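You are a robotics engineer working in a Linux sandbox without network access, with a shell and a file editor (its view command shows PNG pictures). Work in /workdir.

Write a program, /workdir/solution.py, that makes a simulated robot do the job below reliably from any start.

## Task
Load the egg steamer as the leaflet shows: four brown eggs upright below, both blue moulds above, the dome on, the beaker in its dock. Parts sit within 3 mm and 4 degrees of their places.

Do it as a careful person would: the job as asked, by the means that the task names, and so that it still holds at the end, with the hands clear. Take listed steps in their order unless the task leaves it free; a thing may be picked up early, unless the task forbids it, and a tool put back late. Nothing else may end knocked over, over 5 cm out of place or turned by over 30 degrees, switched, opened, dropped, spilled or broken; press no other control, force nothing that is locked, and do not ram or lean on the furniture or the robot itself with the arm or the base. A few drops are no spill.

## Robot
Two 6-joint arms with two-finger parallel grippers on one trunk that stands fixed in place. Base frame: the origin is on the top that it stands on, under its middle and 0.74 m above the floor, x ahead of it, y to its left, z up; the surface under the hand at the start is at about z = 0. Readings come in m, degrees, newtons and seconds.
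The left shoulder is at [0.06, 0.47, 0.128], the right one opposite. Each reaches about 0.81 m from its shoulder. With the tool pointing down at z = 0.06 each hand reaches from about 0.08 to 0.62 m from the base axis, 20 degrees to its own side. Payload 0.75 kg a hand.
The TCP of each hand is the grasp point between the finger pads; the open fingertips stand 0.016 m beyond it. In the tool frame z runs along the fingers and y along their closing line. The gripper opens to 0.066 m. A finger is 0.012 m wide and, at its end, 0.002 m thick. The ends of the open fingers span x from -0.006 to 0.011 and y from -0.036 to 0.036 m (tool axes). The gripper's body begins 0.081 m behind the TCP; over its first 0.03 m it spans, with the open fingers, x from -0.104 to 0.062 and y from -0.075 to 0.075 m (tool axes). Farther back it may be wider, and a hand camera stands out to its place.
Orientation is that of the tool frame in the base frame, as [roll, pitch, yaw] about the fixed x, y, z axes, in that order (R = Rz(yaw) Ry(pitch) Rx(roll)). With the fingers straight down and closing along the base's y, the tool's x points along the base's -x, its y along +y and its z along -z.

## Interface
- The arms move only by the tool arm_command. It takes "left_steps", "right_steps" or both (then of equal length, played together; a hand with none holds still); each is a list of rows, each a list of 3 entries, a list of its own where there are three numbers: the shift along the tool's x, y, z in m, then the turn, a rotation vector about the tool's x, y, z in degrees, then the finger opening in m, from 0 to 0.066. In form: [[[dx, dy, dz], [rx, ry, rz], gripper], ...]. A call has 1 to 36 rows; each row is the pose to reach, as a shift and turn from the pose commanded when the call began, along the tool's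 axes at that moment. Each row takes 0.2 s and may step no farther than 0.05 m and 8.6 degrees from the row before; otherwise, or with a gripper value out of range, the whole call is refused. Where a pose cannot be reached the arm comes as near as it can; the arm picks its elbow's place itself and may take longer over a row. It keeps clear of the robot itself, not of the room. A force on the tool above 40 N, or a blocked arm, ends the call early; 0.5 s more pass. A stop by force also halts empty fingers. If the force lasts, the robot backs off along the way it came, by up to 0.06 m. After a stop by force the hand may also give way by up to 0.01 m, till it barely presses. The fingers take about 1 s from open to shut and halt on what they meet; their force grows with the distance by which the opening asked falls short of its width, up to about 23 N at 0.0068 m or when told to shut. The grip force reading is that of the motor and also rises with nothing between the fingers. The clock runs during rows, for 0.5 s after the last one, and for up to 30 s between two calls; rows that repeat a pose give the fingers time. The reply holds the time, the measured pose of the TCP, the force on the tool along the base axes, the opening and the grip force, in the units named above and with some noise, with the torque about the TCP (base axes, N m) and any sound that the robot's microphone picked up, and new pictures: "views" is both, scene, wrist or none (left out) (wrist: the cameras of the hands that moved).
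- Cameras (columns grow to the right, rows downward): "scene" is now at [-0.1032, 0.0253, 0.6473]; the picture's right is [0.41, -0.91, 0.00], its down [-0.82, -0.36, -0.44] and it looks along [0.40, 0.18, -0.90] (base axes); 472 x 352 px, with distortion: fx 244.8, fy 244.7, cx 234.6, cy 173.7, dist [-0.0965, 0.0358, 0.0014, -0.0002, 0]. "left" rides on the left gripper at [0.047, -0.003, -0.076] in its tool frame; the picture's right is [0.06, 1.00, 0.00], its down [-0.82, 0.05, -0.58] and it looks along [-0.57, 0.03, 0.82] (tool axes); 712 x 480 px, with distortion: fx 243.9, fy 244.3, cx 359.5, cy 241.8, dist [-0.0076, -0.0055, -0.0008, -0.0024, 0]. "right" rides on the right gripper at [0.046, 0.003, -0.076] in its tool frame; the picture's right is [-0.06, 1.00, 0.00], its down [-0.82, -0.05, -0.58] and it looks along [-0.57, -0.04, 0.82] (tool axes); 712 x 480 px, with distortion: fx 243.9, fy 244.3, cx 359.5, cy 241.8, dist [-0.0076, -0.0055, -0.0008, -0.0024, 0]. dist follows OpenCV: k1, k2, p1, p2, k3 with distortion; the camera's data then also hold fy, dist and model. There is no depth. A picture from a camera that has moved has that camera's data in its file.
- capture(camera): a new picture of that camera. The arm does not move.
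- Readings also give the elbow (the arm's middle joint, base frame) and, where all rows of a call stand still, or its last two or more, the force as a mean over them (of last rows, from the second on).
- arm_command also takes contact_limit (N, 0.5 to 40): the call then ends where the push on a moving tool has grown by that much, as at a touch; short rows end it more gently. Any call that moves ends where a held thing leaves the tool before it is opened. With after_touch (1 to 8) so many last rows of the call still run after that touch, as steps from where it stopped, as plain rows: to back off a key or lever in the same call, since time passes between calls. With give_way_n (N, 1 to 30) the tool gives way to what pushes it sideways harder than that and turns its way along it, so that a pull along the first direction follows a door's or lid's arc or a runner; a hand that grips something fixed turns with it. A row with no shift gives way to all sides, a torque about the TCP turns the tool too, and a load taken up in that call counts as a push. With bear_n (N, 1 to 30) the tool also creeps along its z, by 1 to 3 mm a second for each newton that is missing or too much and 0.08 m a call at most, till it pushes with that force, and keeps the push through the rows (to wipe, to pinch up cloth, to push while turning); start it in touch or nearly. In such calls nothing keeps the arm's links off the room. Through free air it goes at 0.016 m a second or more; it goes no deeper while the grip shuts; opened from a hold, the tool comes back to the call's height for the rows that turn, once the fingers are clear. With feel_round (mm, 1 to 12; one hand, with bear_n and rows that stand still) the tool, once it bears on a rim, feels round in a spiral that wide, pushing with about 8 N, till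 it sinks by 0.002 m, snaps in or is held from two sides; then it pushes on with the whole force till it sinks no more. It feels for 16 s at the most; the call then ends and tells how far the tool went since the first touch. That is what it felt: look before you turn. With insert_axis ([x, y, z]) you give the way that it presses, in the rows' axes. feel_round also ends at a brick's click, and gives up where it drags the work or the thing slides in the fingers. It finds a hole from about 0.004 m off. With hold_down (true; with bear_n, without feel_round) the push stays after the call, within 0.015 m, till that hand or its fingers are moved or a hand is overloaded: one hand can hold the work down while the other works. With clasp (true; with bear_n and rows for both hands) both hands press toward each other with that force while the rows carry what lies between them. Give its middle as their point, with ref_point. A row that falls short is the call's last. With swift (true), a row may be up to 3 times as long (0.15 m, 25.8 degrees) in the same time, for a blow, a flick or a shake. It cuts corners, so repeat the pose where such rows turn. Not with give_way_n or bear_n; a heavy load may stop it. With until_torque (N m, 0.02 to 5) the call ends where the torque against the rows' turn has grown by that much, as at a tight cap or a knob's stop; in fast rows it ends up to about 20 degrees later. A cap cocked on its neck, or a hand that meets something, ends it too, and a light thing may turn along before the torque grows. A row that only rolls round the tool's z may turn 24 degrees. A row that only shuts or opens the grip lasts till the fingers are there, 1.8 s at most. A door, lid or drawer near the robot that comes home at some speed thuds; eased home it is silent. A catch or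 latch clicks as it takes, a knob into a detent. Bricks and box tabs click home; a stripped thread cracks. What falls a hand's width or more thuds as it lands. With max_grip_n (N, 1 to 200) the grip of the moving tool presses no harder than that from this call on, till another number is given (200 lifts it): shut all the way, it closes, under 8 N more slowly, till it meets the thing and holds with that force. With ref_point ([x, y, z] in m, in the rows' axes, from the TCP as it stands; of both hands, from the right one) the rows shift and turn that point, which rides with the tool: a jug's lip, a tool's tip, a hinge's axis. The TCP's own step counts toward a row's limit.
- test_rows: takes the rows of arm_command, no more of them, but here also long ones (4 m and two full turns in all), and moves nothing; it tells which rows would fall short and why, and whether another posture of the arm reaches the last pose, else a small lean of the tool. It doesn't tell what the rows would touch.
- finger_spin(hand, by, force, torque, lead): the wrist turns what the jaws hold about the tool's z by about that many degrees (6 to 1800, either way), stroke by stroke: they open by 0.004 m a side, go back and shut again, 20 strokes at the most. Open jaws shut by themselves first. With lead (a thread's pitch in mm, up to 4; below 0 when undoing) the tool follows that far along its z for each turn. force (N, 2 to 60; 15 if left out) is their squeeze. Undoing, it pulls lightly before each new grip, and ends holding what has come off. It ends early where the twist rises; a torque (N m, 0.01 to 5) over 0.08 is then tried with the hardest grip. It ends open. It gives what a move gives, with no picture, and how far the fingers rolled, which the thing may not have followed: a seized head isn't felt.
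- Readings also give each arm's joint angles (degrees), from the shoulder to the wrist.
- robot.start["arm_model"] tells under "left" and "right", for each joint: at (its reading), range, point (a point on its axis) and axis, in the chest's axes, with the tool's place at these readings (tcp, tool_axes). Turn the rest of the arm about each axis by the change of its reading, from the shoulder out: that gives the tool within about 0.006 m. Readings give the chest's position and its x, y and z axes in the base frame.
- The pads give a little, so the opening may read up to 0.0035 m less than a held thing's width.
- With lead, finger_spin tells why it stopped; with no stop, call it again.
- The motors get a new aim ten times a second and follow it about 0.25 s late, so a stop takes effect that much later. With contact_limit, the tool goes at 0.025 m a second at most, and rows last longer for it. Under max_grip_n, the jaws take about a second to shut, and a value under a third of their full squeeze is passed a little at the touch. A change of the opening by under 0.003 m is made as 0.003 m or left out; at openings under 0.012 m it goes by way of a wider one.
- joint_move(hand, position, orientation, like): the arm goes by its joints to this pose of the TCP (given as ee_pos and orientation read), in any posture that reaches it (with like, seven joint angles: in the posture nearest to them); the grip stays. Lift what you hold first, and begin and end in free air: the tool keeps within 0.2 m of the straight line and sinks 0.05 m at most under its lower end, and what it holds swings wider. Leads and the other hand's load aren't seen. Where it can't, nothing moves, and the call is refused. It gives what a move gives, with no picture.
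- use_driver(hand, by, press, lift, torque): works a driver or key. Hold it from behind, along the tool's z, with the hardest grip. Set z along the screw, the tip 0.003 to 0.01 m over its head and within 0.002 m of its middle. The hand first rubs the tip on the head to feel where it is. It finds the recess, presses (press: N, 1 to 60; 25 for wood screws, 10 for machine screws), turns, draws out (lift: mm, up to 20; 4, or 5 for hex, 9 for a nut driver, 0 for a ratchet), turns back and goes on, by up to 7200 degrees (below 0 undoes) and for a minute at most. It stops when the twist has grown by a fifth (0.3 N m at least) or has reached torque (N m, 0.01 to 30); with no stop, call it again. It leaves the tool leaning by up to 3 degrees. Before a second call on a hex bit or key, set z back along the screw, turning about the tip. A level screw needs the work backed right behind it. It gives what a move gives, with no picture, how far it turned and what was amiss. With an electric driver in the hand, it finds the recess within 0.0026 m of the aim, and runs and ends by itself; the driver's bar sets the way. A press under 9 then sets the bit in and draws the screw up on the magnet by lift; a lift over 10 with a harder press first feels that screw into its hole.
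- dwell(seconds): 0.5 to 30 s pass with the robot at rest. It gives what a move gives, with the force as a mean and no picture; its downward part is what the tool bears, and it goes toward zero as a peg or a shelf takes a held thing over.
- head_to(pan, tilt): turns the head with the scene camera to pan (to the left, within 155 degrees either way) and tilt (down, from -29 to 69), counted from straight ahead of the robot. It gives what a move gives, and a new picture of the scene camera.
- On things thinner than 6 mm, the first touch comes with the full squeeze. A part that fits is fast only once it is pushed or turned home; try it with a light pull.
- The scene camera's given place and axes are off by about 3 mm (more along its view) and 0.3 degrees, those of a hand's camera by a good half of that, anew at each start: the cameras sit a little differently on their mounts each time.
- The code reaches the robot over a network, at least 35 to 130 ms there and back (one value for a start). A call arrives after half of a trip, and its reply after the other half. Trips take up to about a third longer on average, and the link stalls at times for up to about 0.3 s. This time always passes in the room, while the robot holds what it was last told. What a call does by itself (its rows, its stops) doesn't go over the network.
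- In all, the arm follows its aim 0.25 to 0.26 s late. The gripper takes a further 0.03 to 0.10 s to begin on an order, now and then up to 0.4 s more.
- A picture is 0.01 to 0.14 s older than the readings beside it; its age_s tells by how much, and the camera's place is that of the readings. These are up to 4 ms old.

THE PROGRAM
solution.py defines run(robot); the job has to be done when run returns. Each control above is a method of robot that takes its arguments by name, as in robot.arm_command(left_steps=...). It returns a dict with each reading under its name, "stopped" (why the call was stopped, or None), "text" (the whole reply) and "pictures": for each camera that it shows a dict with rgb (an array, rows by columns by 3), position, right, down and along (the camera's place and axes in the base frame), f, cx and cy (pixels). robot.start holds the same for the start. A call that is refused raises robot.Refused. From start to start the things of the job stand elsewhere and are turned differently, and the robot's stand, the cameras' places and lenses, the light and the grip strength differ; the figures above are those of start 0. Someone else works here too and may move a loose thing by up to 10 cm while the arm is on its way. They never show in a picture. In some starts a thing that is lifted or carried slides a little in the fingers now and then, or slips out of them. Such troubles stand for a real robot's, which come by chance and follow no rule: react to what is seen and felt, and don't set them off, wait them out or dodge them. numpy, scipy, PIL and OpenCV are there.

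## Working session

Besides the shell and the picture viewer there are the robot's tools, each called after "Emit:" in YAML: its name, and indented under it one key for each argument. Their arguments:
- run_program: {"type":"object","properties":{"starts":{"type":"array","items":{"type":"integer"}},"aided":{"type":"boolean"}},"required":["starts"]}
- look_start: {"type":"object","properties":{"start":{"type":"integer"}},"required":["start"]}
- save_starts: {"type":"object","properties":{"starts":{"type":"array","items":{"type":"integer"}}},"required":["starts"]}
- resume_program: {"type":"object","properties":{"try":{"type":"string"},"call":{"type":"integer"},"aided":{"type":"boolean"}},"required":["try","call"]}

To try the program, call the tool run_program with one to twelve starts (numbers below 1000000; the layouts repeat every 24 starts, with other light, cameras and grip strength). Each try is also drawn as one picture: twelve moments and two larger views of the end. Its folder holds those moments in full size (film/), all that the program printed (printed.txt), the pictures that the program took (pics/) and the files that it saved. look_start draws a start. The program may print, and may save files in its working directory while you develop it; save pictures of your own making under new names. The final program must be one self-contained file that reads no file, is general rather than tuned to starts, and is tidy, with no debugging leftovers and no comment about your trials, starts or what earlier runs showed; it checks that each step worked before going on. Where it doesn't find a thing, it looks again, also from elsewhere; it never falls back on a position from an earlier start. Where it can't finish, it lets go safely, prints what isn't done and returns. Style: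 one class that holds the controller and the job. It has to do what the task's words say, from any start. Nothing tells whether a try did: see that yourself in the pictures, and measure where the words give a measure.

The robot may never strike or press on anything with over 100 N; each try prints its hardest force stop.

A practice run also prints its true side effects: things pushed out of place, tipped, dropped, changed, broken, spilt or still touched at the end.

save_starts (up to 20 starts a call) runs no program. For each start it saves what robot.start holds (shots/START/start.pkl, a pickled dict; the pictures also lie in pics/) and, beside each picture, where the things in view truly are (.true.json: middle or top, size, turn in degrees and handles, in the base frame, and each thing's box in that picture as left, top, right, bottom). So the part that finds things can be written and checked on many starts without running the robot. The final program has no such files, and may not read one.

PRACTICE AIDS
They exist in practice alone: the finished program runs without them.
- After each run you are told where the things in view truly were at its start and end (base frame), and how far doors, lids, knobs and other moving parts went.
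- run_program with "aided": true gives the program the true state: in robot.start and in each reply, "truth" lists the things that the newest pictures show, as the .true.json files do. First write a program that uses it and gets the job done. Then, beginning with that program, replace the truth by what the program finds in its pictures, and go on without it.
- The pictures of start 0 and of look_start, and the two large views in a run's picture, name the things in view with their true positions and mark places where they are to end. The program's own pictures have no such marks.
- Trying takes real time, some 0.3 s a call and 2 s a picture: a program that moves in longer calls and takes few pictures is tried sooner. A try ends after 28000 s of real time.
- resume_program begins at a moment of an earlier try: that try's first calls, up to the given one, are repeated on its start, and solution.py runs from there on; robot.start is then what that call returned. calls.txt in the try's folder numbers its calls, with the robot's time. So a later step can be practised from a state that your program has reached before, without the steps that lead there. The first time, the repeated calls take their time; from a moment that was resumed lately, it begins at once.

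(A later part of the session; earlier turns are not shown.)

```bash
cd /workdir; sed -n 361,700p dev/src/p4_job.py
```

```text
                    break

    def looks_of(self, thing, eye):
        """A thing's shape, with the colours that it and the parts in it show to an eye."""
        parts = [(np.eye(4), thing)] + [(rider.on_base, rider) for rider in self.riders(thing)]
        patches, eye = [], moved(inverse(thing.pose), eye[None])[0]
        for pose, part in parts:
            blockers = [(inverse(place), other.model.blocks) for place, other in parts if other is not part]
            for colour, points, weight in part.model.patches:
                shown = unblocked(moved(pose, points), eye, blockers)
                if shown.any() and (weight > 0 or part is thing):
                    patches.append((colour, moved(pose, points[shown]), weight * shown.mean()))
        return Record(**{**vars(thing.model), "patches": patches})

    def candidates(self, view, thing):
        """Poses on the table or in its seat at which a view may show the thing, each with a score."""
        camera, enough = self.camera_pose(view), 0.7 if self.tries else 0.0
        spacing = 0.005 if thing.model.radius < 0.05 else 0.01
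        spots = grid(np.arange(-0.04, 0.68, spacing), np.arange(-0.36, 0.78, spacing), [0])
        if thing.kind == "leaflet":
            spots = spots[(spots[:, X] > 0.4) & (spots[:, Y] > -0.1)]
        looks, spots = self.looks_of(thing, camera[:3, 3]), spots[self.vacant(spots, thing)]
        roughs, near = colour_candidates(view, camera, looks, spots, 3), spots[length((spots - thing.pose[:3, 3])[:, :2]) < 0.12]
        if len(near):
            roughs += [thing.pose] + colour_candidates(view, camera, looks, near, 1)
        for rough in roughs:
            for match, pose in self.stances(view, thing, self.footing(thing, rough[:3, 3]) @ spin(heading(rough)), enough):
                spot = (pose @ thing.model.middle)[:3, 3]
                if self.vacant(spot[None], thing):
                    level = self.footing(thing, spot) @ spin(heading(pose))
                    score = match * colour_scores(view, camera, looks, np.stack([pose, level])).max()
                    yield score, pose if lean(pose) > TOPPLED else level
        for task in self.steps_left()[:1]:
            for seat in self.free_seats(task, thing).values() if task.kind == thing.kind and not self.base.lost else ():
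                for match, pose in self.stances(view, thing, seat, enough):
                    yield match * colour_scores(view, camera, looks, pose), pose

    def search(self, view, thing):
        """Look for a thing all over the table.

        Less is asked of a find near its last place, as parts may cover it, and after failed tries; more is asked
        where a close look has missed it.
        """
        def credit(spot):
            return ((1.4 if length((spot - thing.pose[:3, 3])[:2]) < 0.12 else 1)
                    * 0.75 ** sum(length(spot - missed) < 0.01 for missed in thing.misses))

        finds = [(score * credit(pose[:3, 3]), pose) for score, pose in self.candidates(view, thing)]
        score, pose = max(finds, key=lambda find: find[0], default=(0, None))
        if score > SOUGHT[thing.kind][1] * 0.88 ** min(self.tries, 5):
            thing.pose, thing.fresh, thing.votes = pose, True, 0
            self.assume(thing, pose, self.slack_of(thing) / 2)
            for rider in self.riders(thing):
                self.assume(rider, pose @ rider.on_base, spread(5, 6, 1, 0.5))

    def note_overview(self, view):
        """Keep the scene camera's view, and see how far the table goes on the left, where a wall stands."""
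        camera, sides = self.camera_pose(view), np.arange(self.table_edge, 0.9, 0.005)
        pixels = project(view, moved(inverse(camera), grid(sides, np.arange(0, 0.7, 0.01), [0])[:, [1, 0, 2]]))
        plain = (colour_maps(view, camera)["table"][cells(view, pixels)] > 0.3) & in_sight(view, pixels)
        known = np.cumprod(plain.reshape(len(sides), -1).mean(1) > 0.25).sum()
        self.overview, self.table_edge = view, sides[max(known - 1, 0)]

    def review(self, view):
        """Check the loose things against a view, and search it for those that are lost."""
        if view.arm is None:
            self.note_overview(view)
        loose = [thing for thing in self.things if not thing.holder and thing.seat is None]
        for thing in loose:
            if not thing.lost and thing.kind != "leaflet" and self.measure(view, thing) is False:
                self.lose(thing)
        for thing in loose:
            if thing.lost:
                self.search(view, thing)

    def look_round(self, needed):
        """Review the table; while something is missing, again with the arms aside and then through the hands' cameras.

        What was sought in vain like this is only sought again when its kind is needed.
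        """
        def lookouts():
            yield None
            for arm in self.arms:
                self.park(arm)
            yield None
            for arm in self.arms:
                spots = [(x, share * arm.links.shoulder[Y]) for x, share in ((0.3, 0.6), (0.17, 0.35), (0.15, 1.1), (0.42, 0.9))]
                for spot in [self.base.pose[:2, 3] + (0.02, 0)] * (not self.base.lost) + spots:
                    pose = frame((*spot, 0.24)) @ pointing(0)
                    if not arm.held and self.reachable(arm, pose) and self.attempt(self.travel, arm, pose):
                        yield arm
                self.park(arm)

        for arm in lookouts():
            self.review(self.look(arm))
            if not any(thing.lost and (thing.kind in needed or not thing.sought) for thing in self.things):
                return
        for thing in self.things:
            thing.sought = thing.lost

    def bare_spots(self, thing):
        """Upright poses, well apart, at which the last overview shows room to set a thing down."""
        view, room = self.overview, thing.model.radius + 0.012
        camera = self.camera_pose(view)
        spots = grid(np.arange(0.06, 0.5, 0.01), np.arange(-0.15, 0.65, 0.01), [0])
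        for other in self.arms:
            spots = spots[length(spots[:, :2] - other.links.shoulder[:2]) > 0.12 + room]
        spots = spots[self.vacant(spots, thing, room)]
        pixels = project(view, moved(inverse(camera) @ frame(spots), np.vstack([ring(disc(r / MM), 0) for r in (room / 2, room)]) * MM))
        plain = (colour_maps(view, camera)["table"][cells(view, pixels)] > 0.3) | ~in_sight(view, pixels)
        spots = spots[plain.mean(-1) > 0.9]
        ranks = sum(self.vacant(spots, thing, room + more).astype(float) for more in (0.01, 0.02, 0.03))
        chosen = []
        while len(spots) and ranks.max() >= 0:
            chosen.append(spots[ranks.argmax()])
            ranks[length(spots - chosen[-1]) < 0.06] = -1
        return list(frame(np.reshape(chosen, (-1, 3)), about(Z, heading(self.place_of(thing)))))

    # ------------------------------------------------------------------------ room to move

    def reachable(self, arm, poses):
        joints = joints_for(arm.links, poses)
        span = length(poses[..., :3, 3] - arm.links.hand * poses[..., :3, Z] - arm.links.shoulder)
        within = (joints > arm.links.limits[:, 0] + 7 * DEG) & (joints < arm.links.limits[:, 1] - 7 * DEG)
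        return within.all(-1) & (span < REACH + MM) & (joints[..., 4] > 14 * DEG) & (abs(joints[..., 3]) < 100 * DEG)

    def feasible(self, arm, path):
        return within_reach(arm.links, path, self.table_edge - 0.042)

    def clearance(self, arm, poses, gap, apart=(), cargo=False):
        """The least room round the hand, the arm and, with cargo, the held thing at each of these tool poses."""
        points, extra = hand_points(gap)
        if cargo and arm.held:
            skin = moved(arm.held.pose, arm.held.model.skin)
            points, extra = np.vstack([points, skin]), np.r_[extra, np.zeros(len(skin))]
        limbs = chain(arm.links, joints_for(arm.links, poses))
        forearm = limbs.wrist[:, None] + np.linspace(0, 1, 9)[:, None] * (limbs.elbow - limbs.wrist)[:, None]
        crook = limbs.crook[:, None] + np.array([[-0.03], [0.03]]) * limbs.axes[1][:, None]
        points, extra = np.concatenate([moved(poses, points), forearm, crook], 1), np.r_[extra, np.full(9, 0.04), 0.025, 0.025]
        obstacles = [(np.eye(4), MAST)] + [(frame(other.links.shoulder * [1, 1, 0]), TURRET) for other in self.arms]
        obstacles += [(thing.pose, thing.model.blocks) for thing in self.things
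                      if not thing.lost and not thing.holder and not any(thing is other for other in apart)]
        room = np.minimum(np.minimum(points[..., Z], self.table_edge + WALL_GAP - points[..., Y]), 0.05 + extra)
        for pose, blocks in obstacles:
            local = moved(inverse(pose), points)
            low = np.r_[(blocks[:, :2] - blocks[:, 2:4]).min(0), blocks[:, 5].min()] - 0.09
            high = np.r_[(blocks[:, :2] + blocks[:, 2:4]).max(0), blocks[:, 6].max()] + 0.09
            near = (length(np.maximum(np.maximum(low - local, local - high) + 0.09, 0)) < room)
            room[near] = np.minimum(room[near], distance_from(blocks, local[near]))
        return (room - extra).min(-1)

    def whim(self, count=None):
        """Chance costs that grow with the failed tries, so that a choice that failed isn't made over and over."""
        return 0.3 * max(self.tries - 1, 0) * self.random.random(count)

    def effort(self, arm, poses, gap, apart=(), rise=0.03):
        """How awkward it is to work at each of these tool poses and to come down to it; infinite if it can't be done."""
        flat = poses.reshape(-1, 4, 4)
        efforts = np.full(len(flat), np.inf)
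        able = self.reachable(arm, flat) & self.reachable(arm, raised(flat, rise)) & (flat[:, Z, Z] < -0.45)
        if able.any():
            room = np.minimum(self.clearance(arm, flat[able], gap, apart), self.clearance(arm, raised(flat[able], rise), gap, apart))
            joints = joints_for(arm.links, flat[able])
            span = length(chain(arm.links, joints).wrist - arm.links.shoulder)
            efforts[able] = (np.where(room > 1.5 * MM, 2 * np.maximum(1 - room / 0.012, 0) ** 2, np.inf)
                             + np.maximum(span - 0.54, 0) / 0.04 + np.maximum(30 * DEG - joints[:, 4], 0) / (15 * DEG)
                             + 0.15 * joints[:, 5] ** 2 + 0.5 * joints[:, 3] ** 2 + 1.25 * (np.pi - lean(flat[able])) ** 2
                             + self.whim(len(joints)))
        return efforts.reshape(poses.shape[:-2])

    def paths(self, arm, start, goal):
        """Ways from one tool pose to another: up, across and down, the lowest and most direct first."""
        swing = heading(goal @ inverse(start))
        rest = twist_of(inverse(spin(swing) @ start) @ goal) * [0, 0, 0, 1, 1, 1]
        sideways = unit(np.cross((0, 0, 1), (goal - start)[:3, 3]))
        options = itertools.product((0, 0.02, 0.04, 0.07, 0.11, 0.16), (0, 0.04, -0.04, 0.09, -0.09, 0.16, -0.16), (True, False))
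        for extra, bulge, level in sorted(options, key=lambda option: option[0] + 0.7 * abs(option[1])):
            heights = extra + (np.full(2, max(start[Z, 3], goal[Z, 3])) if level else np.r_[start[Z, 3], goal[Z, 3]])
            up, down = (upward(end, height - end[Z, 3]) for end, height in zip((start, goal), heights))
            for turn in (swing, swing - np.sign(swing) * 2 * np.pi)[:1 + (abs(swing) > 45 * DEG)]:
                run = length(goal[:3, 3] - start[:3, 3]) + 2 * abs(bulge)
                shares = np.linspace(0, 1, 2 + int(max(run / 0.015, abs(turn) / (6 * DEG), length(rest) / (6 * DEG))))[:, None]
                across = spin(turn * shares[:, 0]) @ start @ pose_of(shares * rest)
                across[:, :3, 3] = ((1 - shares) * up[-1, :3, 3] + shares * down[-1, :3, 3]
                                    + 4 * shares * (1 - shares) * bulge * sideways)
                yield self.feasible(arm, np.concatenate([up, across, down[::-1]]))

    def route(self, arm, goal):
        """A path to the goal with room all the way, or else the best one that is nowhere tighter than at its ends."""
        start = self.tool_pose(arm)
        gap = max(arm.gap, arm.opening)
        ends = self.clearance(arm, np.stack([start, goal]), gap, cargo=True)
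        best = -0.02, None
        for path in self.paths(arm, start, goal):
            joints = joints_for(arm.links, path)
            margins = np.minimum(joints - arm.links.limits[:, 0], arm.links.limits[:, 1] - joints)
            if margins.min() < 2 * DEG or abs(np.diff(joints, axis=0)).max() > 35 * DEG:
                continue
            from_ends = length(path[:, None, :3, 3] - [start[:3, 3], goal[:3, 3]])
            wanted = np.minimum((ends - 2 * MM + 0.25 * np.maximum(from_ends - 0.02, 0)).min(1), 0.02)
            for stride in (6, 1):
                room = self.clearance(arm, path[::stride], gap, cargo=True)
                shortfall = (room - wanted[::stride]).min()
                if shortfall <= best[0] or room.min() < min(ends.min() - 3 * MM, 5 * MM):
                    break
            else:
                best = shortfall, path
                if shortfall > 0:
                    break
        if best[1] is None:
            raise RuntimeError(f"no clear way for the {arm.name} hand")
        return best[1]

    # ------------------------------------------------------------------------ moving

    def lag_terms(self, arm, joints, side):
        """What the joints' lag grows with. Side is the way that each joint last turned, or 0."""
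        torques = weight_torques(arm.links, joints, self.load(arm))
        return np.stack([-torques, side, side * abs(torques)])

    def forget_aim(self, arm):
        """The commanded pose isn't read, so it is guessed at the start and after a stop."""
        arm.aim = chain(arm.links, arm.joints + (arm.lag * self.lag_terms(arm, arm.joints, np.zeros(6))).sum(0)).tool
        arm.lag_doubt[:6, :6] += seen_from(inverse(arm.aim), spread(4, 0.7))

    def learn_lag(self, arm, side):
        """Correct the commanded pose and the lag by how far the joints that turned ended behind their aims."""
        aims = joints_for(arm.links, NUDGES @ arm.aim)
        response = (aims[1:] - aims[0]).T / NUDGE
        terms = self.lag_terms(arm, arm.joints, side)
        scatter = seen_from(inverse(arm.aim), spread(0.6, 0.15))
        arm.lag_doubt[:6, :6] += 0.05 * scatter
        slopes = np.hstack([-response, *map(np.diag, terms)])
        noise = response @ scatter @ response.T + np.diag(np.where(side, 0.08 * DEG, 0.6 * DEG) ** 2)
        surprise = aims[0] - arm.joints - (arm.lag * terms).sum(0)
        strain = surprise @ np.linalg.solve(slopes @ arm.lag_doubt @ slopes.T + noise, surprise)
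        arm.lag_doubt[:6, :6] += 0.5 * max(strain - 15, 0) * scatter
        gain = np.linalg.solve(slopes @ arm.lag_doubt @ slopes.T + noise, slopes @ arm.lag_doubt).T
        change = gain @ surprise
        arm.aim, arm.lag = pose_of(change[:6]) @ arm.aim, arm.lag + change[6:].reshape(LAG.shape)
        arm.lag_doubt -= gain @ slopes @ arm.lag_doubt
        arm.lag_doubt[:6, :6] += 0.3 * np.outer(change[:6], change[:6])

    def command(self, arm, aims):
        """Send these commanded tool poses as rows, in calls that each turn the tool by less than half a turn."""
        while aims:
            twists = itertools.takewhile(lambda twist: length(twist[3:]) < 170 * DEG, twist_of(inverse(arm.aim) @ aims[:36]))
            rows = [[twist[:3].tolist(), (twist[3:] / DEG).tolist(), arm.opening] for twist in twists]
            reply = self.note(self.robot.arm_command(**{arm.name + "_steps": rows}, views="none", max_grip_n=arm.squeeze))
            arm.aim, aims = aims[len(rows) - 1], aims[len(rows):]
            if reply["stopped"]:
                self.forget_aim(arm)
                raise RuntimeError(f"the {arm.name} arm was stopped: {reply['stopped']}")

    def follow(self, arm, path, pace=ROW_SHIFT, free=True):
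        """Lead the tool along true poses, aiming ahead of the joints by their lag. In free air, learn that lag."""
        joints = np.vstack([arm.joints, self.readings_for(arm, np.array(path))])
        tools = chain(arm.links, joints).tool
        steps = twist_of(inverse(tools[:-1]) @ tools[1:])
        run = np.r_[0, np.cumsum(np.maximum(length(steps[:, :3]) / pace, length(steps[:, 3:]) / ROW_TURN) + 1e-6)]
        shares = np.linspace(0, 1, 2 + int(1.4 * run[-1]))[1:]
        shares -= 0.4 * np.sin(2 * np.pi * shares) / (2 * np.pi)
        aims, reached, turned, side = [arm.aim], arm.joints, arm.joints, np.zeros(6)
        for here in np.stack([np.interp(shares * run[-1], run, column) for column in joints.T], -1):
            turning = abs(here - reached) > 0.06 * DEG
            turned = np.where(turning & (side * (here - reached) < 0), reached, turned)
            side, reached = np.where(turning, np.sign(here - reached), side), np.where(turning, here, reached)
            aim = chain(arm.links, here + (arm.lag * self.lag_terms(arm, here, side)).sum(0)).tool
            twist = twist_of(inverse(aims[-1]) @ aim)
            count = 1 + int(max(length(twist[:3]) / 0.048, length(twist[3:]) / (8.3 * DEG)))
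            aims += list(aims[-1] @ pose_of(np.arange(1, count + 1)[:, None] / count * twist))
        self.command(arm, aims[1:] + aims[-1:])
        if free:
            self.learn_lag(arm, side * (side * (arm.joints - turned) > (1.2 if pace == ROW_SHIFT else 0.2) * DEG))

    def travel(self, arm, goal):
        self.follow(arm, self.route(arm, goal))

    def glide(self, arm, goal, pace=0.012, free=True):
        """Go straight to a pose near by."""
        start = self.tool_pose(arm)
        twist = twist_of(inverse(start) @ goal)
        if length(twist[:3]) > 0.07 or length(twist[3:]) > 25 * DEG:
            raise RuntimeError(f"the {arm.name} hand is too far from its goal")
        self.follow(arm, start @ pose_of(np.linspace(0, 1, 2 + int(length(twist[:3]) / 0.01))[1:, None] * twist), pace, free)

    def settle(self, arm, goal, tolerance, point=np.eye(4)):
        """Go to a pose near by, and correct till a point that rides with the tool is within the tolerance sideways."""
        for _ in range(3):
            self.glide(arm, goal)
            miss = twist_of(inverse(goal @ point) @ self.tool_pose(arm) @ point)
            shift = (goal @ point)[:3, :3] @ miss[:3]
            if length(shift[:2]) < tolerance and abs(shift[Z]) < 2 * tolerance and length(miss[3:]) < tolerance / 0.07:
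                return

    def touch_down(self, arm, goal):
        """Lower the tool to the goal in short stages, but stop at a touch. Tells how far above the goal it ended."""
        while True:
            left = max(self.tool_pose(arm)[Z, 3] - goal[Z, 3] - 5.5 * MM, 0.0)
            left *= left > 1.5 * MM
            self.glide(arm, raised(goal, left), 0.004, free=False)
            short = self.tool_pose(arm)[Z, 3] - goal[Z, 3]
            if not left or short - left > TOUCH * (1 if arm.force[Z] > TOUCH_FORCE else 2.3):
                return short

    def feel_round(self, arm):
        """Let the arm feel in a small spiral for the seat on whose rim the held part rests."""
        rows, down = [[[0, 0, 0], [0, 0, 0], arm.opening]] * 3, -self.tool_pose(arm)[Z, :3]
        self.note(self.robot.arm_command(**{arm.name + "_steps": rows}, views="none", bear_n=4, feel_round=5, insert_axis=down.tolist()))
        self.forget_aim(arm)

    def rise(self, arm, height):
        """Go straight up, as far as the arm reaches."""
        self.follow(arm, self.feasible(arm, upward(self.tool_pose(arm), height)), 0.015)

    def set_fingers(self, arm, opening, squeeze=FULL_GRIP):
        arm.opening, arm.squeeze = float(min(opening, WIDE_OPEN)), squeeze
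        self.command(arm, [arm.aim] * 3)

    def park(self, arm):
        if length(self.tool_pose(arm)[:3, 3] - arm.rest[:3, 3]) > 0.05:
            self.travel(arm, arm.rest)
```

```bash
cd /workdir; cat dev/src/p5_job.py
```

```text
    # ------------------------------------------------------------------------ choosing

    def grasps(self, kind, pitches):
        """Tool poses in a part's frame from which it can be held, by pitch and by yaw."""
        hold = GRIPS[kind]
        if kind == "pan":
            walls = [frame(about(Z, side * np.pi / 2) @ (0, (PAN[1 - side % 2] * MM - hold.width / 2), hold.point[Z]))
                     @ pointing(side * np.pi / 2 + flip) for side in range(4) for flip in (0, np.pi)]
            return np.array([walls]) @ frame((0, 0, -hold.depth))
        yaws = np.arange(0, 360, 15) * DEG
        return frame(hold.point) @ pointing(yaws, pitches[:, None]) @ frame((0, 0, -hold.depth))

    def host_of(self, task):
        for thing in self.of_kind(task.host):
            return thing
        raise RuntimeError(f"the {task.host} isn't found")

    def free_seats(self, task, thing):
        """The poses of a step's seats that no other part is in, by their numbers."""
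        others = [middle_of(other) for other in self.of_kind(task.kind) if other is not thing and not other.holder]
        return {index: pose for index, pose in enumerate(self.host_of(task).pose @ task.seats)
                if all(length((pose @ thing.model.middle)[:3, 3] - other) > 0.03 for other in others)}

    def goals(self, task, thing, start):
        """Where a part taken from this pose may be let go: over which seat, how far above it and at what slant."""
        slants = task.slants[task.slants < lean(start) - 20 * DEG]
        ends = [(drop, 0.0) for drop in task.drops] + [(min(slant / DEG, 55) * 0.09 * MM, slant) for slant in slants]
        return [goal_at(pose, index, *end) for index, pose in self.free_seats(task, thing).items() for end in ends]

    def best_grasp(self, arm, thing, start, goals):
        """The easiest way for this hand to take a thing from a pose to one of the goals: its effort, grasp and opening."""
        hold = GRIPS[thing.kind]
        pitches = np.r_[hold.pitches, TOPPLED_PITCHES] if lean(start) > TOPPLED else hold.pitches
        grasps = self.grasps(thing.kind, pitches)
        picks = start @ grasps
        for opening, extra in ((hold.opening, 0), (hold.narrow, NARROW_EFFORT)):
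            total = self.effort(arm, picks, opening, [thing]) + np.where(abs(picks[..., Z, Y]) < 0.25, extra, np.inf)
            useful = np.isfinite(total).any(1)
            if useful.any():
                break
        if goals and useful.any():
            pitches, grasps, total = pitches[useful], grasps[useful], total[useful]
            turns = spin(np.array([0, np.pi] if thing.model.period else [0]))[:, None, None]
            placing = np.min([self.effort(arm, goal.pose @ turns @ self.grasps(thing.kind, pitches - np.sign(pitches) * goal.slant),
                                          hold.opening if goal.slant else hold.release, [thing]) + goal.effort
                              for goal in goals], (0, 1))
            total += placing if thing.model.period else placing.min(1, keepdims=True)
        best = np.unravel_index(total.argmin(), total.shape)
        return Record(effort=total[best] + (not arm.calibrated), grasp=grasps[best], opening=opening, arm=arm, thing=thing, goals=goals)

    def direct_way(self, task, thing, start):
        return easiest(self.best_grasp(arm, thing, start, self.goals(task, thing, start)) for arm in self.arms)

    def relay_spots(self, task, thing, arm):
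        """The few spots within this arm's reach from which a thing is most easily taken on to its seat."""
        spots = [spot for spot in self.bare_spots(thing) if length(spot[:3, 3] - arm.links.shoulder) < REACH + 0.03]
        spots.sort(key=lambda spot: max(length(spot[:3, 3] - other.links.shoulder) for other in self.arms))
        goals = [goal_at(spot) for spot in spots[:6]]
        for goal in goals:
            goal.effort = self.direct_way(task, thing, goal.pose).effort + RELAY_EFFORT / 2
        return sorted((goal for goal in goals if np.isfinite(goal.effort)), key=lambda goal: goal.effort)

    def choose(self, task):
        """Which part to take next, with which hand and how: straight to its seat, or to a spot from which that can be done.

        Parts that sit badly or have toppled come first, while there is the most room for them.
        """
        loose = [thing for thing in self.of_kind(task.kind) if thing.seat is None]
        if not loose:
            raise RuntimeError(f"no {task.kind} is found")
        ways = [self.direct_way(task, thing, thing.pose) for thing in loose]
        amiss = [way for way in ways if not on_table(way.thing.pose) and np.isfinite(way.effort)]
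        if amiss:
            return easiest(amiss)
        if easiest(ways).effort > RELAY_EFFORT:
            for thing, arm in itertools.product(loose, self.arms):
                if np.isfinite(self.best_grasp(arm, thing, thing.pose, []).effort):
                    ways += [self.best_grasp(arm, thing, thing.pose, [spot]) for spot in self.relay_spots(task, thing, arm)[:3]]
        if np.isinf(easiest(ways).effort):
            raise RuntimeError(f"there is no way to bring the {task.kind} to its place")
        return easiest(ways)

    def best_placing(self, arm, goal, any_turn=False):
        """The easiest way to bring the held thing to a goal: its effort, and the tool's pose."""
        thing, hold = arm.held, GRIPS[arm.held.kind]
        turns = spin(np.array([0, np.pi]) if thing.model.period and not any_turn else np.arange(0, 360, 7.5) * DEG)
        tools = goal.pose @ turns @ inverse(slanted(thing, goal.slant))
        efforts = self.effort(arm, tools, hold.opening if goal.slant else hold.release) + goal.effort
        return Record(effort=efforts.min(), goal=goal, tool=tools[efforts.argmin()])

    def vantage(self, arm, thing, near):
        """A pose about the one given from which the hand's camera sees the thing well, if there is one."""
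        view = self.blank_view(arm)
        steps = (-0.16, -0.1, -0.05, 0, 0.05, 0.1, 0.16)
        shifts = grid(steps, steps, (0.03, 0.06, 0.1))
        shifts = shifts[np.argsort(length(shifts))]
        poses = frame(shifts) @ near
        able = self.reachable(arm, poses)
        able[able] = self.clearance(arm, poses[able], arm.opening, cargo=True) > 0.015
        others = [other for other in self.things if other is not thing and not other.lost
                  and (other is arm.held or length(self.place_of(other)[:2, 3] - thing.pose[:2, 3]) < 0.15)]
        best = -np.inf, None
        for pose, shift in list(zip(poses[able], shifts[able]))[:70]:
            blockers = [(inverse(pose @ other.pose if other is arm.held else other.pose) @ thing.pose, other.model.blocks)
                        for other in others]
            relative = inverse(pose @ arm.mount) @ thing.pose
            points, ways, _ = visible_edges(view, thing.model, relative, blockers)
            if len(points) >= 30:
                slopes = edge_normals(view, relative, points, ways)[2] * np.repeat([MM, DEG], 3)
                off_centre = 1 - unit(moved(relative, points).mean(0))[Z]
                score = np.linalg.slogdet(slopes.T @ slopes + np.eye(6))[1] - 12 * length(shift) - 16 * off_centre - 2 * self.whim()
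                best = max(best, (score, pose), key=lambda entry: entry[0])
        return best[1]

    def side_look(self, arm, thing):
        """The tool's pose swung a quarter turn round a thing, to the side where that is easier."""
        pivot = frame(middle_of(thing))
        poses = pivot @ spin(np.array([-90, 90]) * DEG) @ inverse(pivot) @ self.tool_pose(arm)
        costs = abs(joints_for(arm.links, poses)[:, 5]) + 3 * ~self.reachable(arm, poses)
        return raised(poses[costs.argmin()], -0.04)

    def blank_view(self, arm):
        """What a hand's camera would have in sight, for choosing where to look from."""
        view = view_of(self.robot.start["pictures"][arm.name])
        mask_bodies(view, [moved(inverse(arm.mount), points) for points in hand_bodies(arm.opening or arm.gap)[:2]], 12)
        return view

    # ------------------------------------------------------------------------ taking and putting

    def inspect(self, arm, thing, near):
        """Go where the hand's camera sees a thing well, and measure it; failing such a place, use the scene camera."""
        vantage = self.vantage(arm, thing, near)
        if vantage is None:
            seen = self.measure(self.look(), thing)
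        else:
            self.travel(arm, vantage)
            seen = self.study(arm, thing, strict=True)[0]
        self.confirm(thing, seen)

    def confirm(self, thing, seen):
        if seen is False:
            thing.misses.append(thing.pose[:3, 3])
            self.lose(thing)
            raise RuntimeError(f"the {thing.kind} isn't where it was")

    def calibrate(self, arm):
        """See a large thing near by from three sides, which tells the errors of the arm's readings."""
        marks = [thing for thing in self.things if thing.kind in ("base", "holder") and not thing.lost]
        if marks:
            mark = min(marks, key=lambda thing: length(thing.pose[:3, 3] - arm.links.shoulder) - 0.15 * (thing.kind == "base"))
            for yaw, pitch in ((0, 0), (-70, -15), (50, -15)):
                offset = mark.pose[:3, 3] - arm.links.shoulder
                top = max(other.pose[Z, 3] + other.model.height for other in [mark] + self.riders(mark))
                spot = mark.pose[:3, 3] - unit(offset * [1, 1, 0]) * max(length(offset) - 0.45, 0) + (0, 0, max(top, 0.06) + 0.01)
                self.inspect(arm, mark, frame(spot) @ pointing(np.arctan2(offset[Y], offset[X]) + yaw * DEG, pitch * DEG))
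        arm.calibrated = True

    def holds(self, arm, thing):
        width = GRIPS[thing.kind].width
        return arm.opening == 0 and abs(arm.gap - width) < max(1.6 * MM, 0.2 * width)

    def approach(self, way):
        """Look at a thing from close by, choose the grasp anew, and look again from just above it."""
        arm, thing = way.arm, way.thing
        arm.opening, arm.squeeze = way.opening, FULL_GRIP
        self.inspect(arm, thing, raised(thing.pose @ way.grasp, 0.015))
        way = self.best_grasp(arm, thing, thing.pose, way.goals)
        if np.isinf(way.effort):
            raise RuntimeError(f"the {thing.kind} can't be taken as planned")
        arm.opening, planned = way.opening, thing.pose @ way.grasp
        self.travel(arm, self.feasible(arm, raised(planned, 0.04)[None])[0])
        self.confirm(thing, self.study(arm, thing, strict=True)[0])
        change = twist_of(inverse(planned) @ thing.pose @ way.grasp)
        if length(change[:3]) > 6 * MM or length(change[3:]) > 8 * DEG:
            raise RuntimeError(f"the {thing.kind} has moved")
        return way.grasp

    def take(self, way):
        arm, thing, hold = way.arm, way.thing, GRIPS[way.thing.kind]
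        grasp = self.approach(way)
        self.settle(arm, thing.pose @ grasp, 1.2 * MM)
        self.set_fingers(arm, 0, hold.force)
        if not self.holds(arm, thing):
            raise RuntimeError(f"the fingers shut to {arm.gap:.4f} m on the {thing.kind}")
        pose = inverse(self.tool_pose(arm)) @ thing.pose
        pose[Y, 3] -= (pose @ grasp)[Y, 3]
        arm.held, thing.holder, thing.taken_from = thing, arm, thing.pose
        thing.doubtful = thing.fresh = False
        self.assume(thing, pose, seen_from(pose, spread(1.1, 1.5, 0.7, hold.sway)))
        self.rise(arm, 0.03)
        self.check_hold(arm)

    def check_hold(self, arm, host=None):
        """See how the held thing sits in the fingers. Tells whether its host, if given, seems to be in place."""
        thing = arm.held
        self.doubt[thing.slot, thing.slot] += seen_from(thing.pose, spread(0.3, 0.4 * GRIPS[thing.kind].sway))
        *there, held = self.study(arm, *filter(None, [host, thing]))
        if held is False or not self.holds(arm, thing):
            thing.doubtful = True
            raise RuntimeError(f"the {thing.kind} isn't in the fingers as it was")
        return there != [False]

    def let_go(self, arm, drop=0.0):
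        thing = arm.held
        self.set_fingers(arm, max(GRIPS[thing.kind].release, LEAST_OPEN))
        pose = raised(self.place_of(thing), -drop)
        thing.holder = arm.held = None
        self.assume(thing, pose, about_middle(thing, pose, spread(2, 2, 1.5, 4) + spread(3, 15, 3, 20) * min(lean(pose), 1) ** 2))
        self.rise(arm, 0.045)
        arm.opening = WIDE_OPEN

    def misfit(self, thing, seat):
        """How far a thing is from sitting at this pose: sideways, in height, and in tilt and turn.

        Its height is the least sure in a picture, and it can't well be too low, so that counts for less.
        """
        pose = inverse(seat) @ self.place_of(thing)
        shift = (pose @ thing.model.middle - thing.model.middle)[:3, 3]
        turn = wrapped(heading(pose), thing.model.period) if thing.model.period else 0.0
        return np.array([length(shift[:2]), max(shift[Z], -0.4 * shift[Z]), lean(pose), abs(turn)])

    def limits_of(self, thing):
        """The misfit that is allowed. It grows a little each time that the part had to be taken again."""
        return GRIPS[thing.kind].limits * (1 + 0.1 * thing.misfits)

    def insert(self, arm, task, placing):
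        """Lower the held part into its seat.

        If it catches on the rim and leans, it is slid toward its low side; if it rests level there, the arm feels round.
        """
        thing, host, hold, goal = arm.held, self.host_of(task), GRIPS[task.kind], placing.goal

        def seat():
            pose = host.pose @ task.seats[goal.seat]
            turn = heading(inverse(pose) @ placing.tool @ slanted(thing, goal.slant))
            return pose @ spin(turn - wrapped(turn, thing.model.period) if thing.model.period else turn)

        def tool_at(height, aside=(0, 0)):
            return frame((*aside, height)) @ seat() @ inverse(slanted(thing, goal.slant))

        for _ in range(2):
            self.inspect(arm, host, tool_at(task.entry))
            self.travel(arm, tool_at(task.entry + 0.015))
            if self.check_hold(arm, host):
                break
        for aside in ASIDE:
            self.settle(arm, tool_at(task.entry + 3 * MM, aside), 1.0 * MM, thing.pose)
            for helps_left in (2, 1, 0):
                short = self.touch_down(arm, tool_at(goal.drop - hold.press, aside))
                self.check_hold(arm, host)
                misfit = self.misfit(thing, raised(seat(), goal.drop and goal.drop - hold.press))
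                if goal.slant or short < hold.press + 2.5 * MM and (misfit < self.limits_of(thing)).all():
                    return
                low_side = (self.place_of(thing) - seat())[:2, Z]
                if helps_left and hold.press and length(low_side) > 1.5 * DEG:
                    self.glide(arm, frame((*SLIDE * unit(low_side), -MM)) @ self.tool_pose(arm), 0.002, free=False)
                elif helps_left == 2 and hold.force == FULL_GRIP and not goal.drop:
                    self.feel_round(arm)
                else:
                    break
                self.check_hold(arm, host)
                aside = np.clip((self.place_of(thing) - seat())[:2, 3], -2.5 * MM, 2.5 * MM)
            self.glide(arm, tool_at(task.entry + 0.012))
            self.check_hold(arm, host)
        thing.doubtful = True
        raise RuntimeError(f"the {thing.kind} doesn't go in")

    def put_in(self, arm, task, placing):
        thing = arm.held
        self.insert(arm, task, placing)
        self.let_go(arm, 0.0 if placing.goal.slant else placing.goal.drop)
        if not self.sits_well(arm, task, thing, self.tool_pose(arm) @ frame((0, 0, 0.03))) and not placing.goal.slant:
            thing.misfits += 1
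            raise RuntimeError(f"the {thing.kind} doesn't sit well")

    def sits_well(self, arm, task, thing, near):
        """Look whether a part sits in one of its seats, and note that. An egg's lean only shows from two sides."""
        self.inspect(arm, thing, near)
        if thing.model.nod:
            self.inspect(arm, thing, self.side_look(arm, thing))
        for index, pose in self.free_seats(task, thing).items():
            if (self.misfit(thing, pose) < self.limits_of(thing)).all():
                thing.seat, thing.on_base = index, inverse(self.base.pose) @ thing.pose
        return thing.seat is not None

    def set_down(self, arm, spots):
        """Stand the held thing on the table, at the first of the spots that will do."""
        thing = arm.held
        placings = [self.best_placing(arm, goal_at(spot), thing.doubtful) for spot in spots]
        placing = min(placings, key=lambda placing: max(placing.effort, RELAY_EFFORT), default=None)
        if placing is None or np.isinf(placing.effort):
            raise RuntimeError(f"there is no room to set the {thing.kind} down")
        self.travel(arm, raised(placing.tool, 0.025))
        spot = placing.tool @ thing.pose
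        self.study(arm, thing)
        self.settle(arm, raised(spot @ inverse(thing.pose), 0.02 if thing.doubtful else 0.005), 1.5 * MM)
        self.touch_down(arm, raised(spot @ inverse(thing.pose), -0.02 if thing.doubtful else -GRIPS[thing.kind].press))
        self.let_go(arm)
        self.assume(thing, spot, spread(4, 5, 0.1, 0.1))
        thing.fresh, thing.votes = True, 0

    def spots_near(self, arm):
        """Where the held thing could go: back where it came from, or to a bare spot, the nearest first."""
        thing = arm.held
        spots = sorted(self.bare_spots(thing), key=lambda spot: length(spot[:3, 3] - self.tool_pose(arm)[:3, 3]))
        return [thing.taken_from] * on_table(thing.taken_from) + spots

    def deliver(self, arm, task):
        """Put the held part in, or else where it can be taken better."""
        thing = arm.held
        placing = easiest(self.best_placing(arm, goal) for goal in self.goals(task, thing, thing.taken_from))
        if thing.doubtful:
            self.set_down(arm, self.spots_near(arm))
        elif np.isfinite(placing.effort):
            self.put_in(arm, task, placing)
        else:
            self.set_down(arm, [spot.pose for spot in self.relay_spots(task, thing, arm)] + self.spots_near(arm))

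    # ------------------------------------------------------------------------ the job

    def steps_left(self):
        return [task for task in STEPS
                if sum(thing.kind == task.kind and thing.seat is not None for thing in self.things) < len(task.seats)]

    def make_ready(self, arm):
        for other in self.arms:
            if other is not arm:
                self.park(other)
        if not arm.calibrated:
            self.calibrate(arm)

    def work_on(self, task):
        """Bring one part of a step nearer to its seat."""
        self.look_round(("base", task.kind))
        for thing in self.of_kind(task.kind):
            if thing.fresh and not on_table(thing.pose):
                near = raised(frame(middle_of(thing)), thing.model.height / 2) @ pointing(0)
                arm = min(self.arms, key=lambda arm: length(near[:3, 3] - arm.links.shoulder) + 0.1 * (not arm.calibrated))
                self.make_ready(arm)
                if self.sits_well(arm, task, thing, near):
                    return
        if not any(arm.held for arm in self.arms):
            way = self.choose(task)
            self.make_ready(way.arm)
            self.take(way)
        self.deliver(next(arm for arm in self.arms if arm.held), task)

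    def back_off(self):
        """After a trouble: note what has left the fingers, open empty hands, and lift low hands clear.

        After some troubles in a row, all things are sought afresh.
        """
        for arm in self.arms:
            thing = arm.held
            if thing and not self.holds(arm, thing):
                thing.pose, thing.lost = self.place_of(thing), True
                thing.holder = arm.held = None
            if not arm.held and arm.opening == 0:
                self.set_fingers(arm, arm.gap + 0.014)
            if self.clearance(arm, self.tool_pose(arm)[None], arm.gap, cargo=True)[0] < 0.02:
                self.rise(arm, 0.045)
        for thing in self.things:
            if self.tries % 4 == 3 and not thing.holder:
                self.lose(thing)

    def attempt(self, action, *arguments):
        try:
            action(*arguments)
            return True
        except (RuntimeError, ValueError, self.robot.Refused) as trouble:
            print(f"Trouble: {trouble}")
            return False

    def clear_view(self):
        for arm in reversed(self.arms):
            if self.tool_pose(arm)[Z, 3] < arm.rest[Z, 3] - 0.01:
                self.rise(arm, arm.rest[Z, 3] - self.tool_pose(arm)[Z, 3])
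            self.park(arm)

    def finish(self, arm):
        if arm.held:
            self.set_down(arm, self.spots_near(arm))
        self.park(arm)

    def run(self):
        self.attempt(self.clear_view)
        seated = rounds = 0
        while self.steps_left() and rounds < ROUNDS:
            rounds += 1
            if not self.attempt(self.work_on, self.steps_left()[0]):
                self.tries += 1
                self.attempt(self.back_off)
            if sum(thing.seat is not None for thing in self.things) > seated:
                seated, rounds, self.tries = seated + 1, 0, 0
        for arm in self.arms:
            self.attempt(self.finish, arm)
        left = [task.kind for task in self.steps_left()]
        print(f"Not done: {', '.join(left)}." if left else "The steamer is loaded.")


def run(robot):
    SteamerLoader(robot).run()
```

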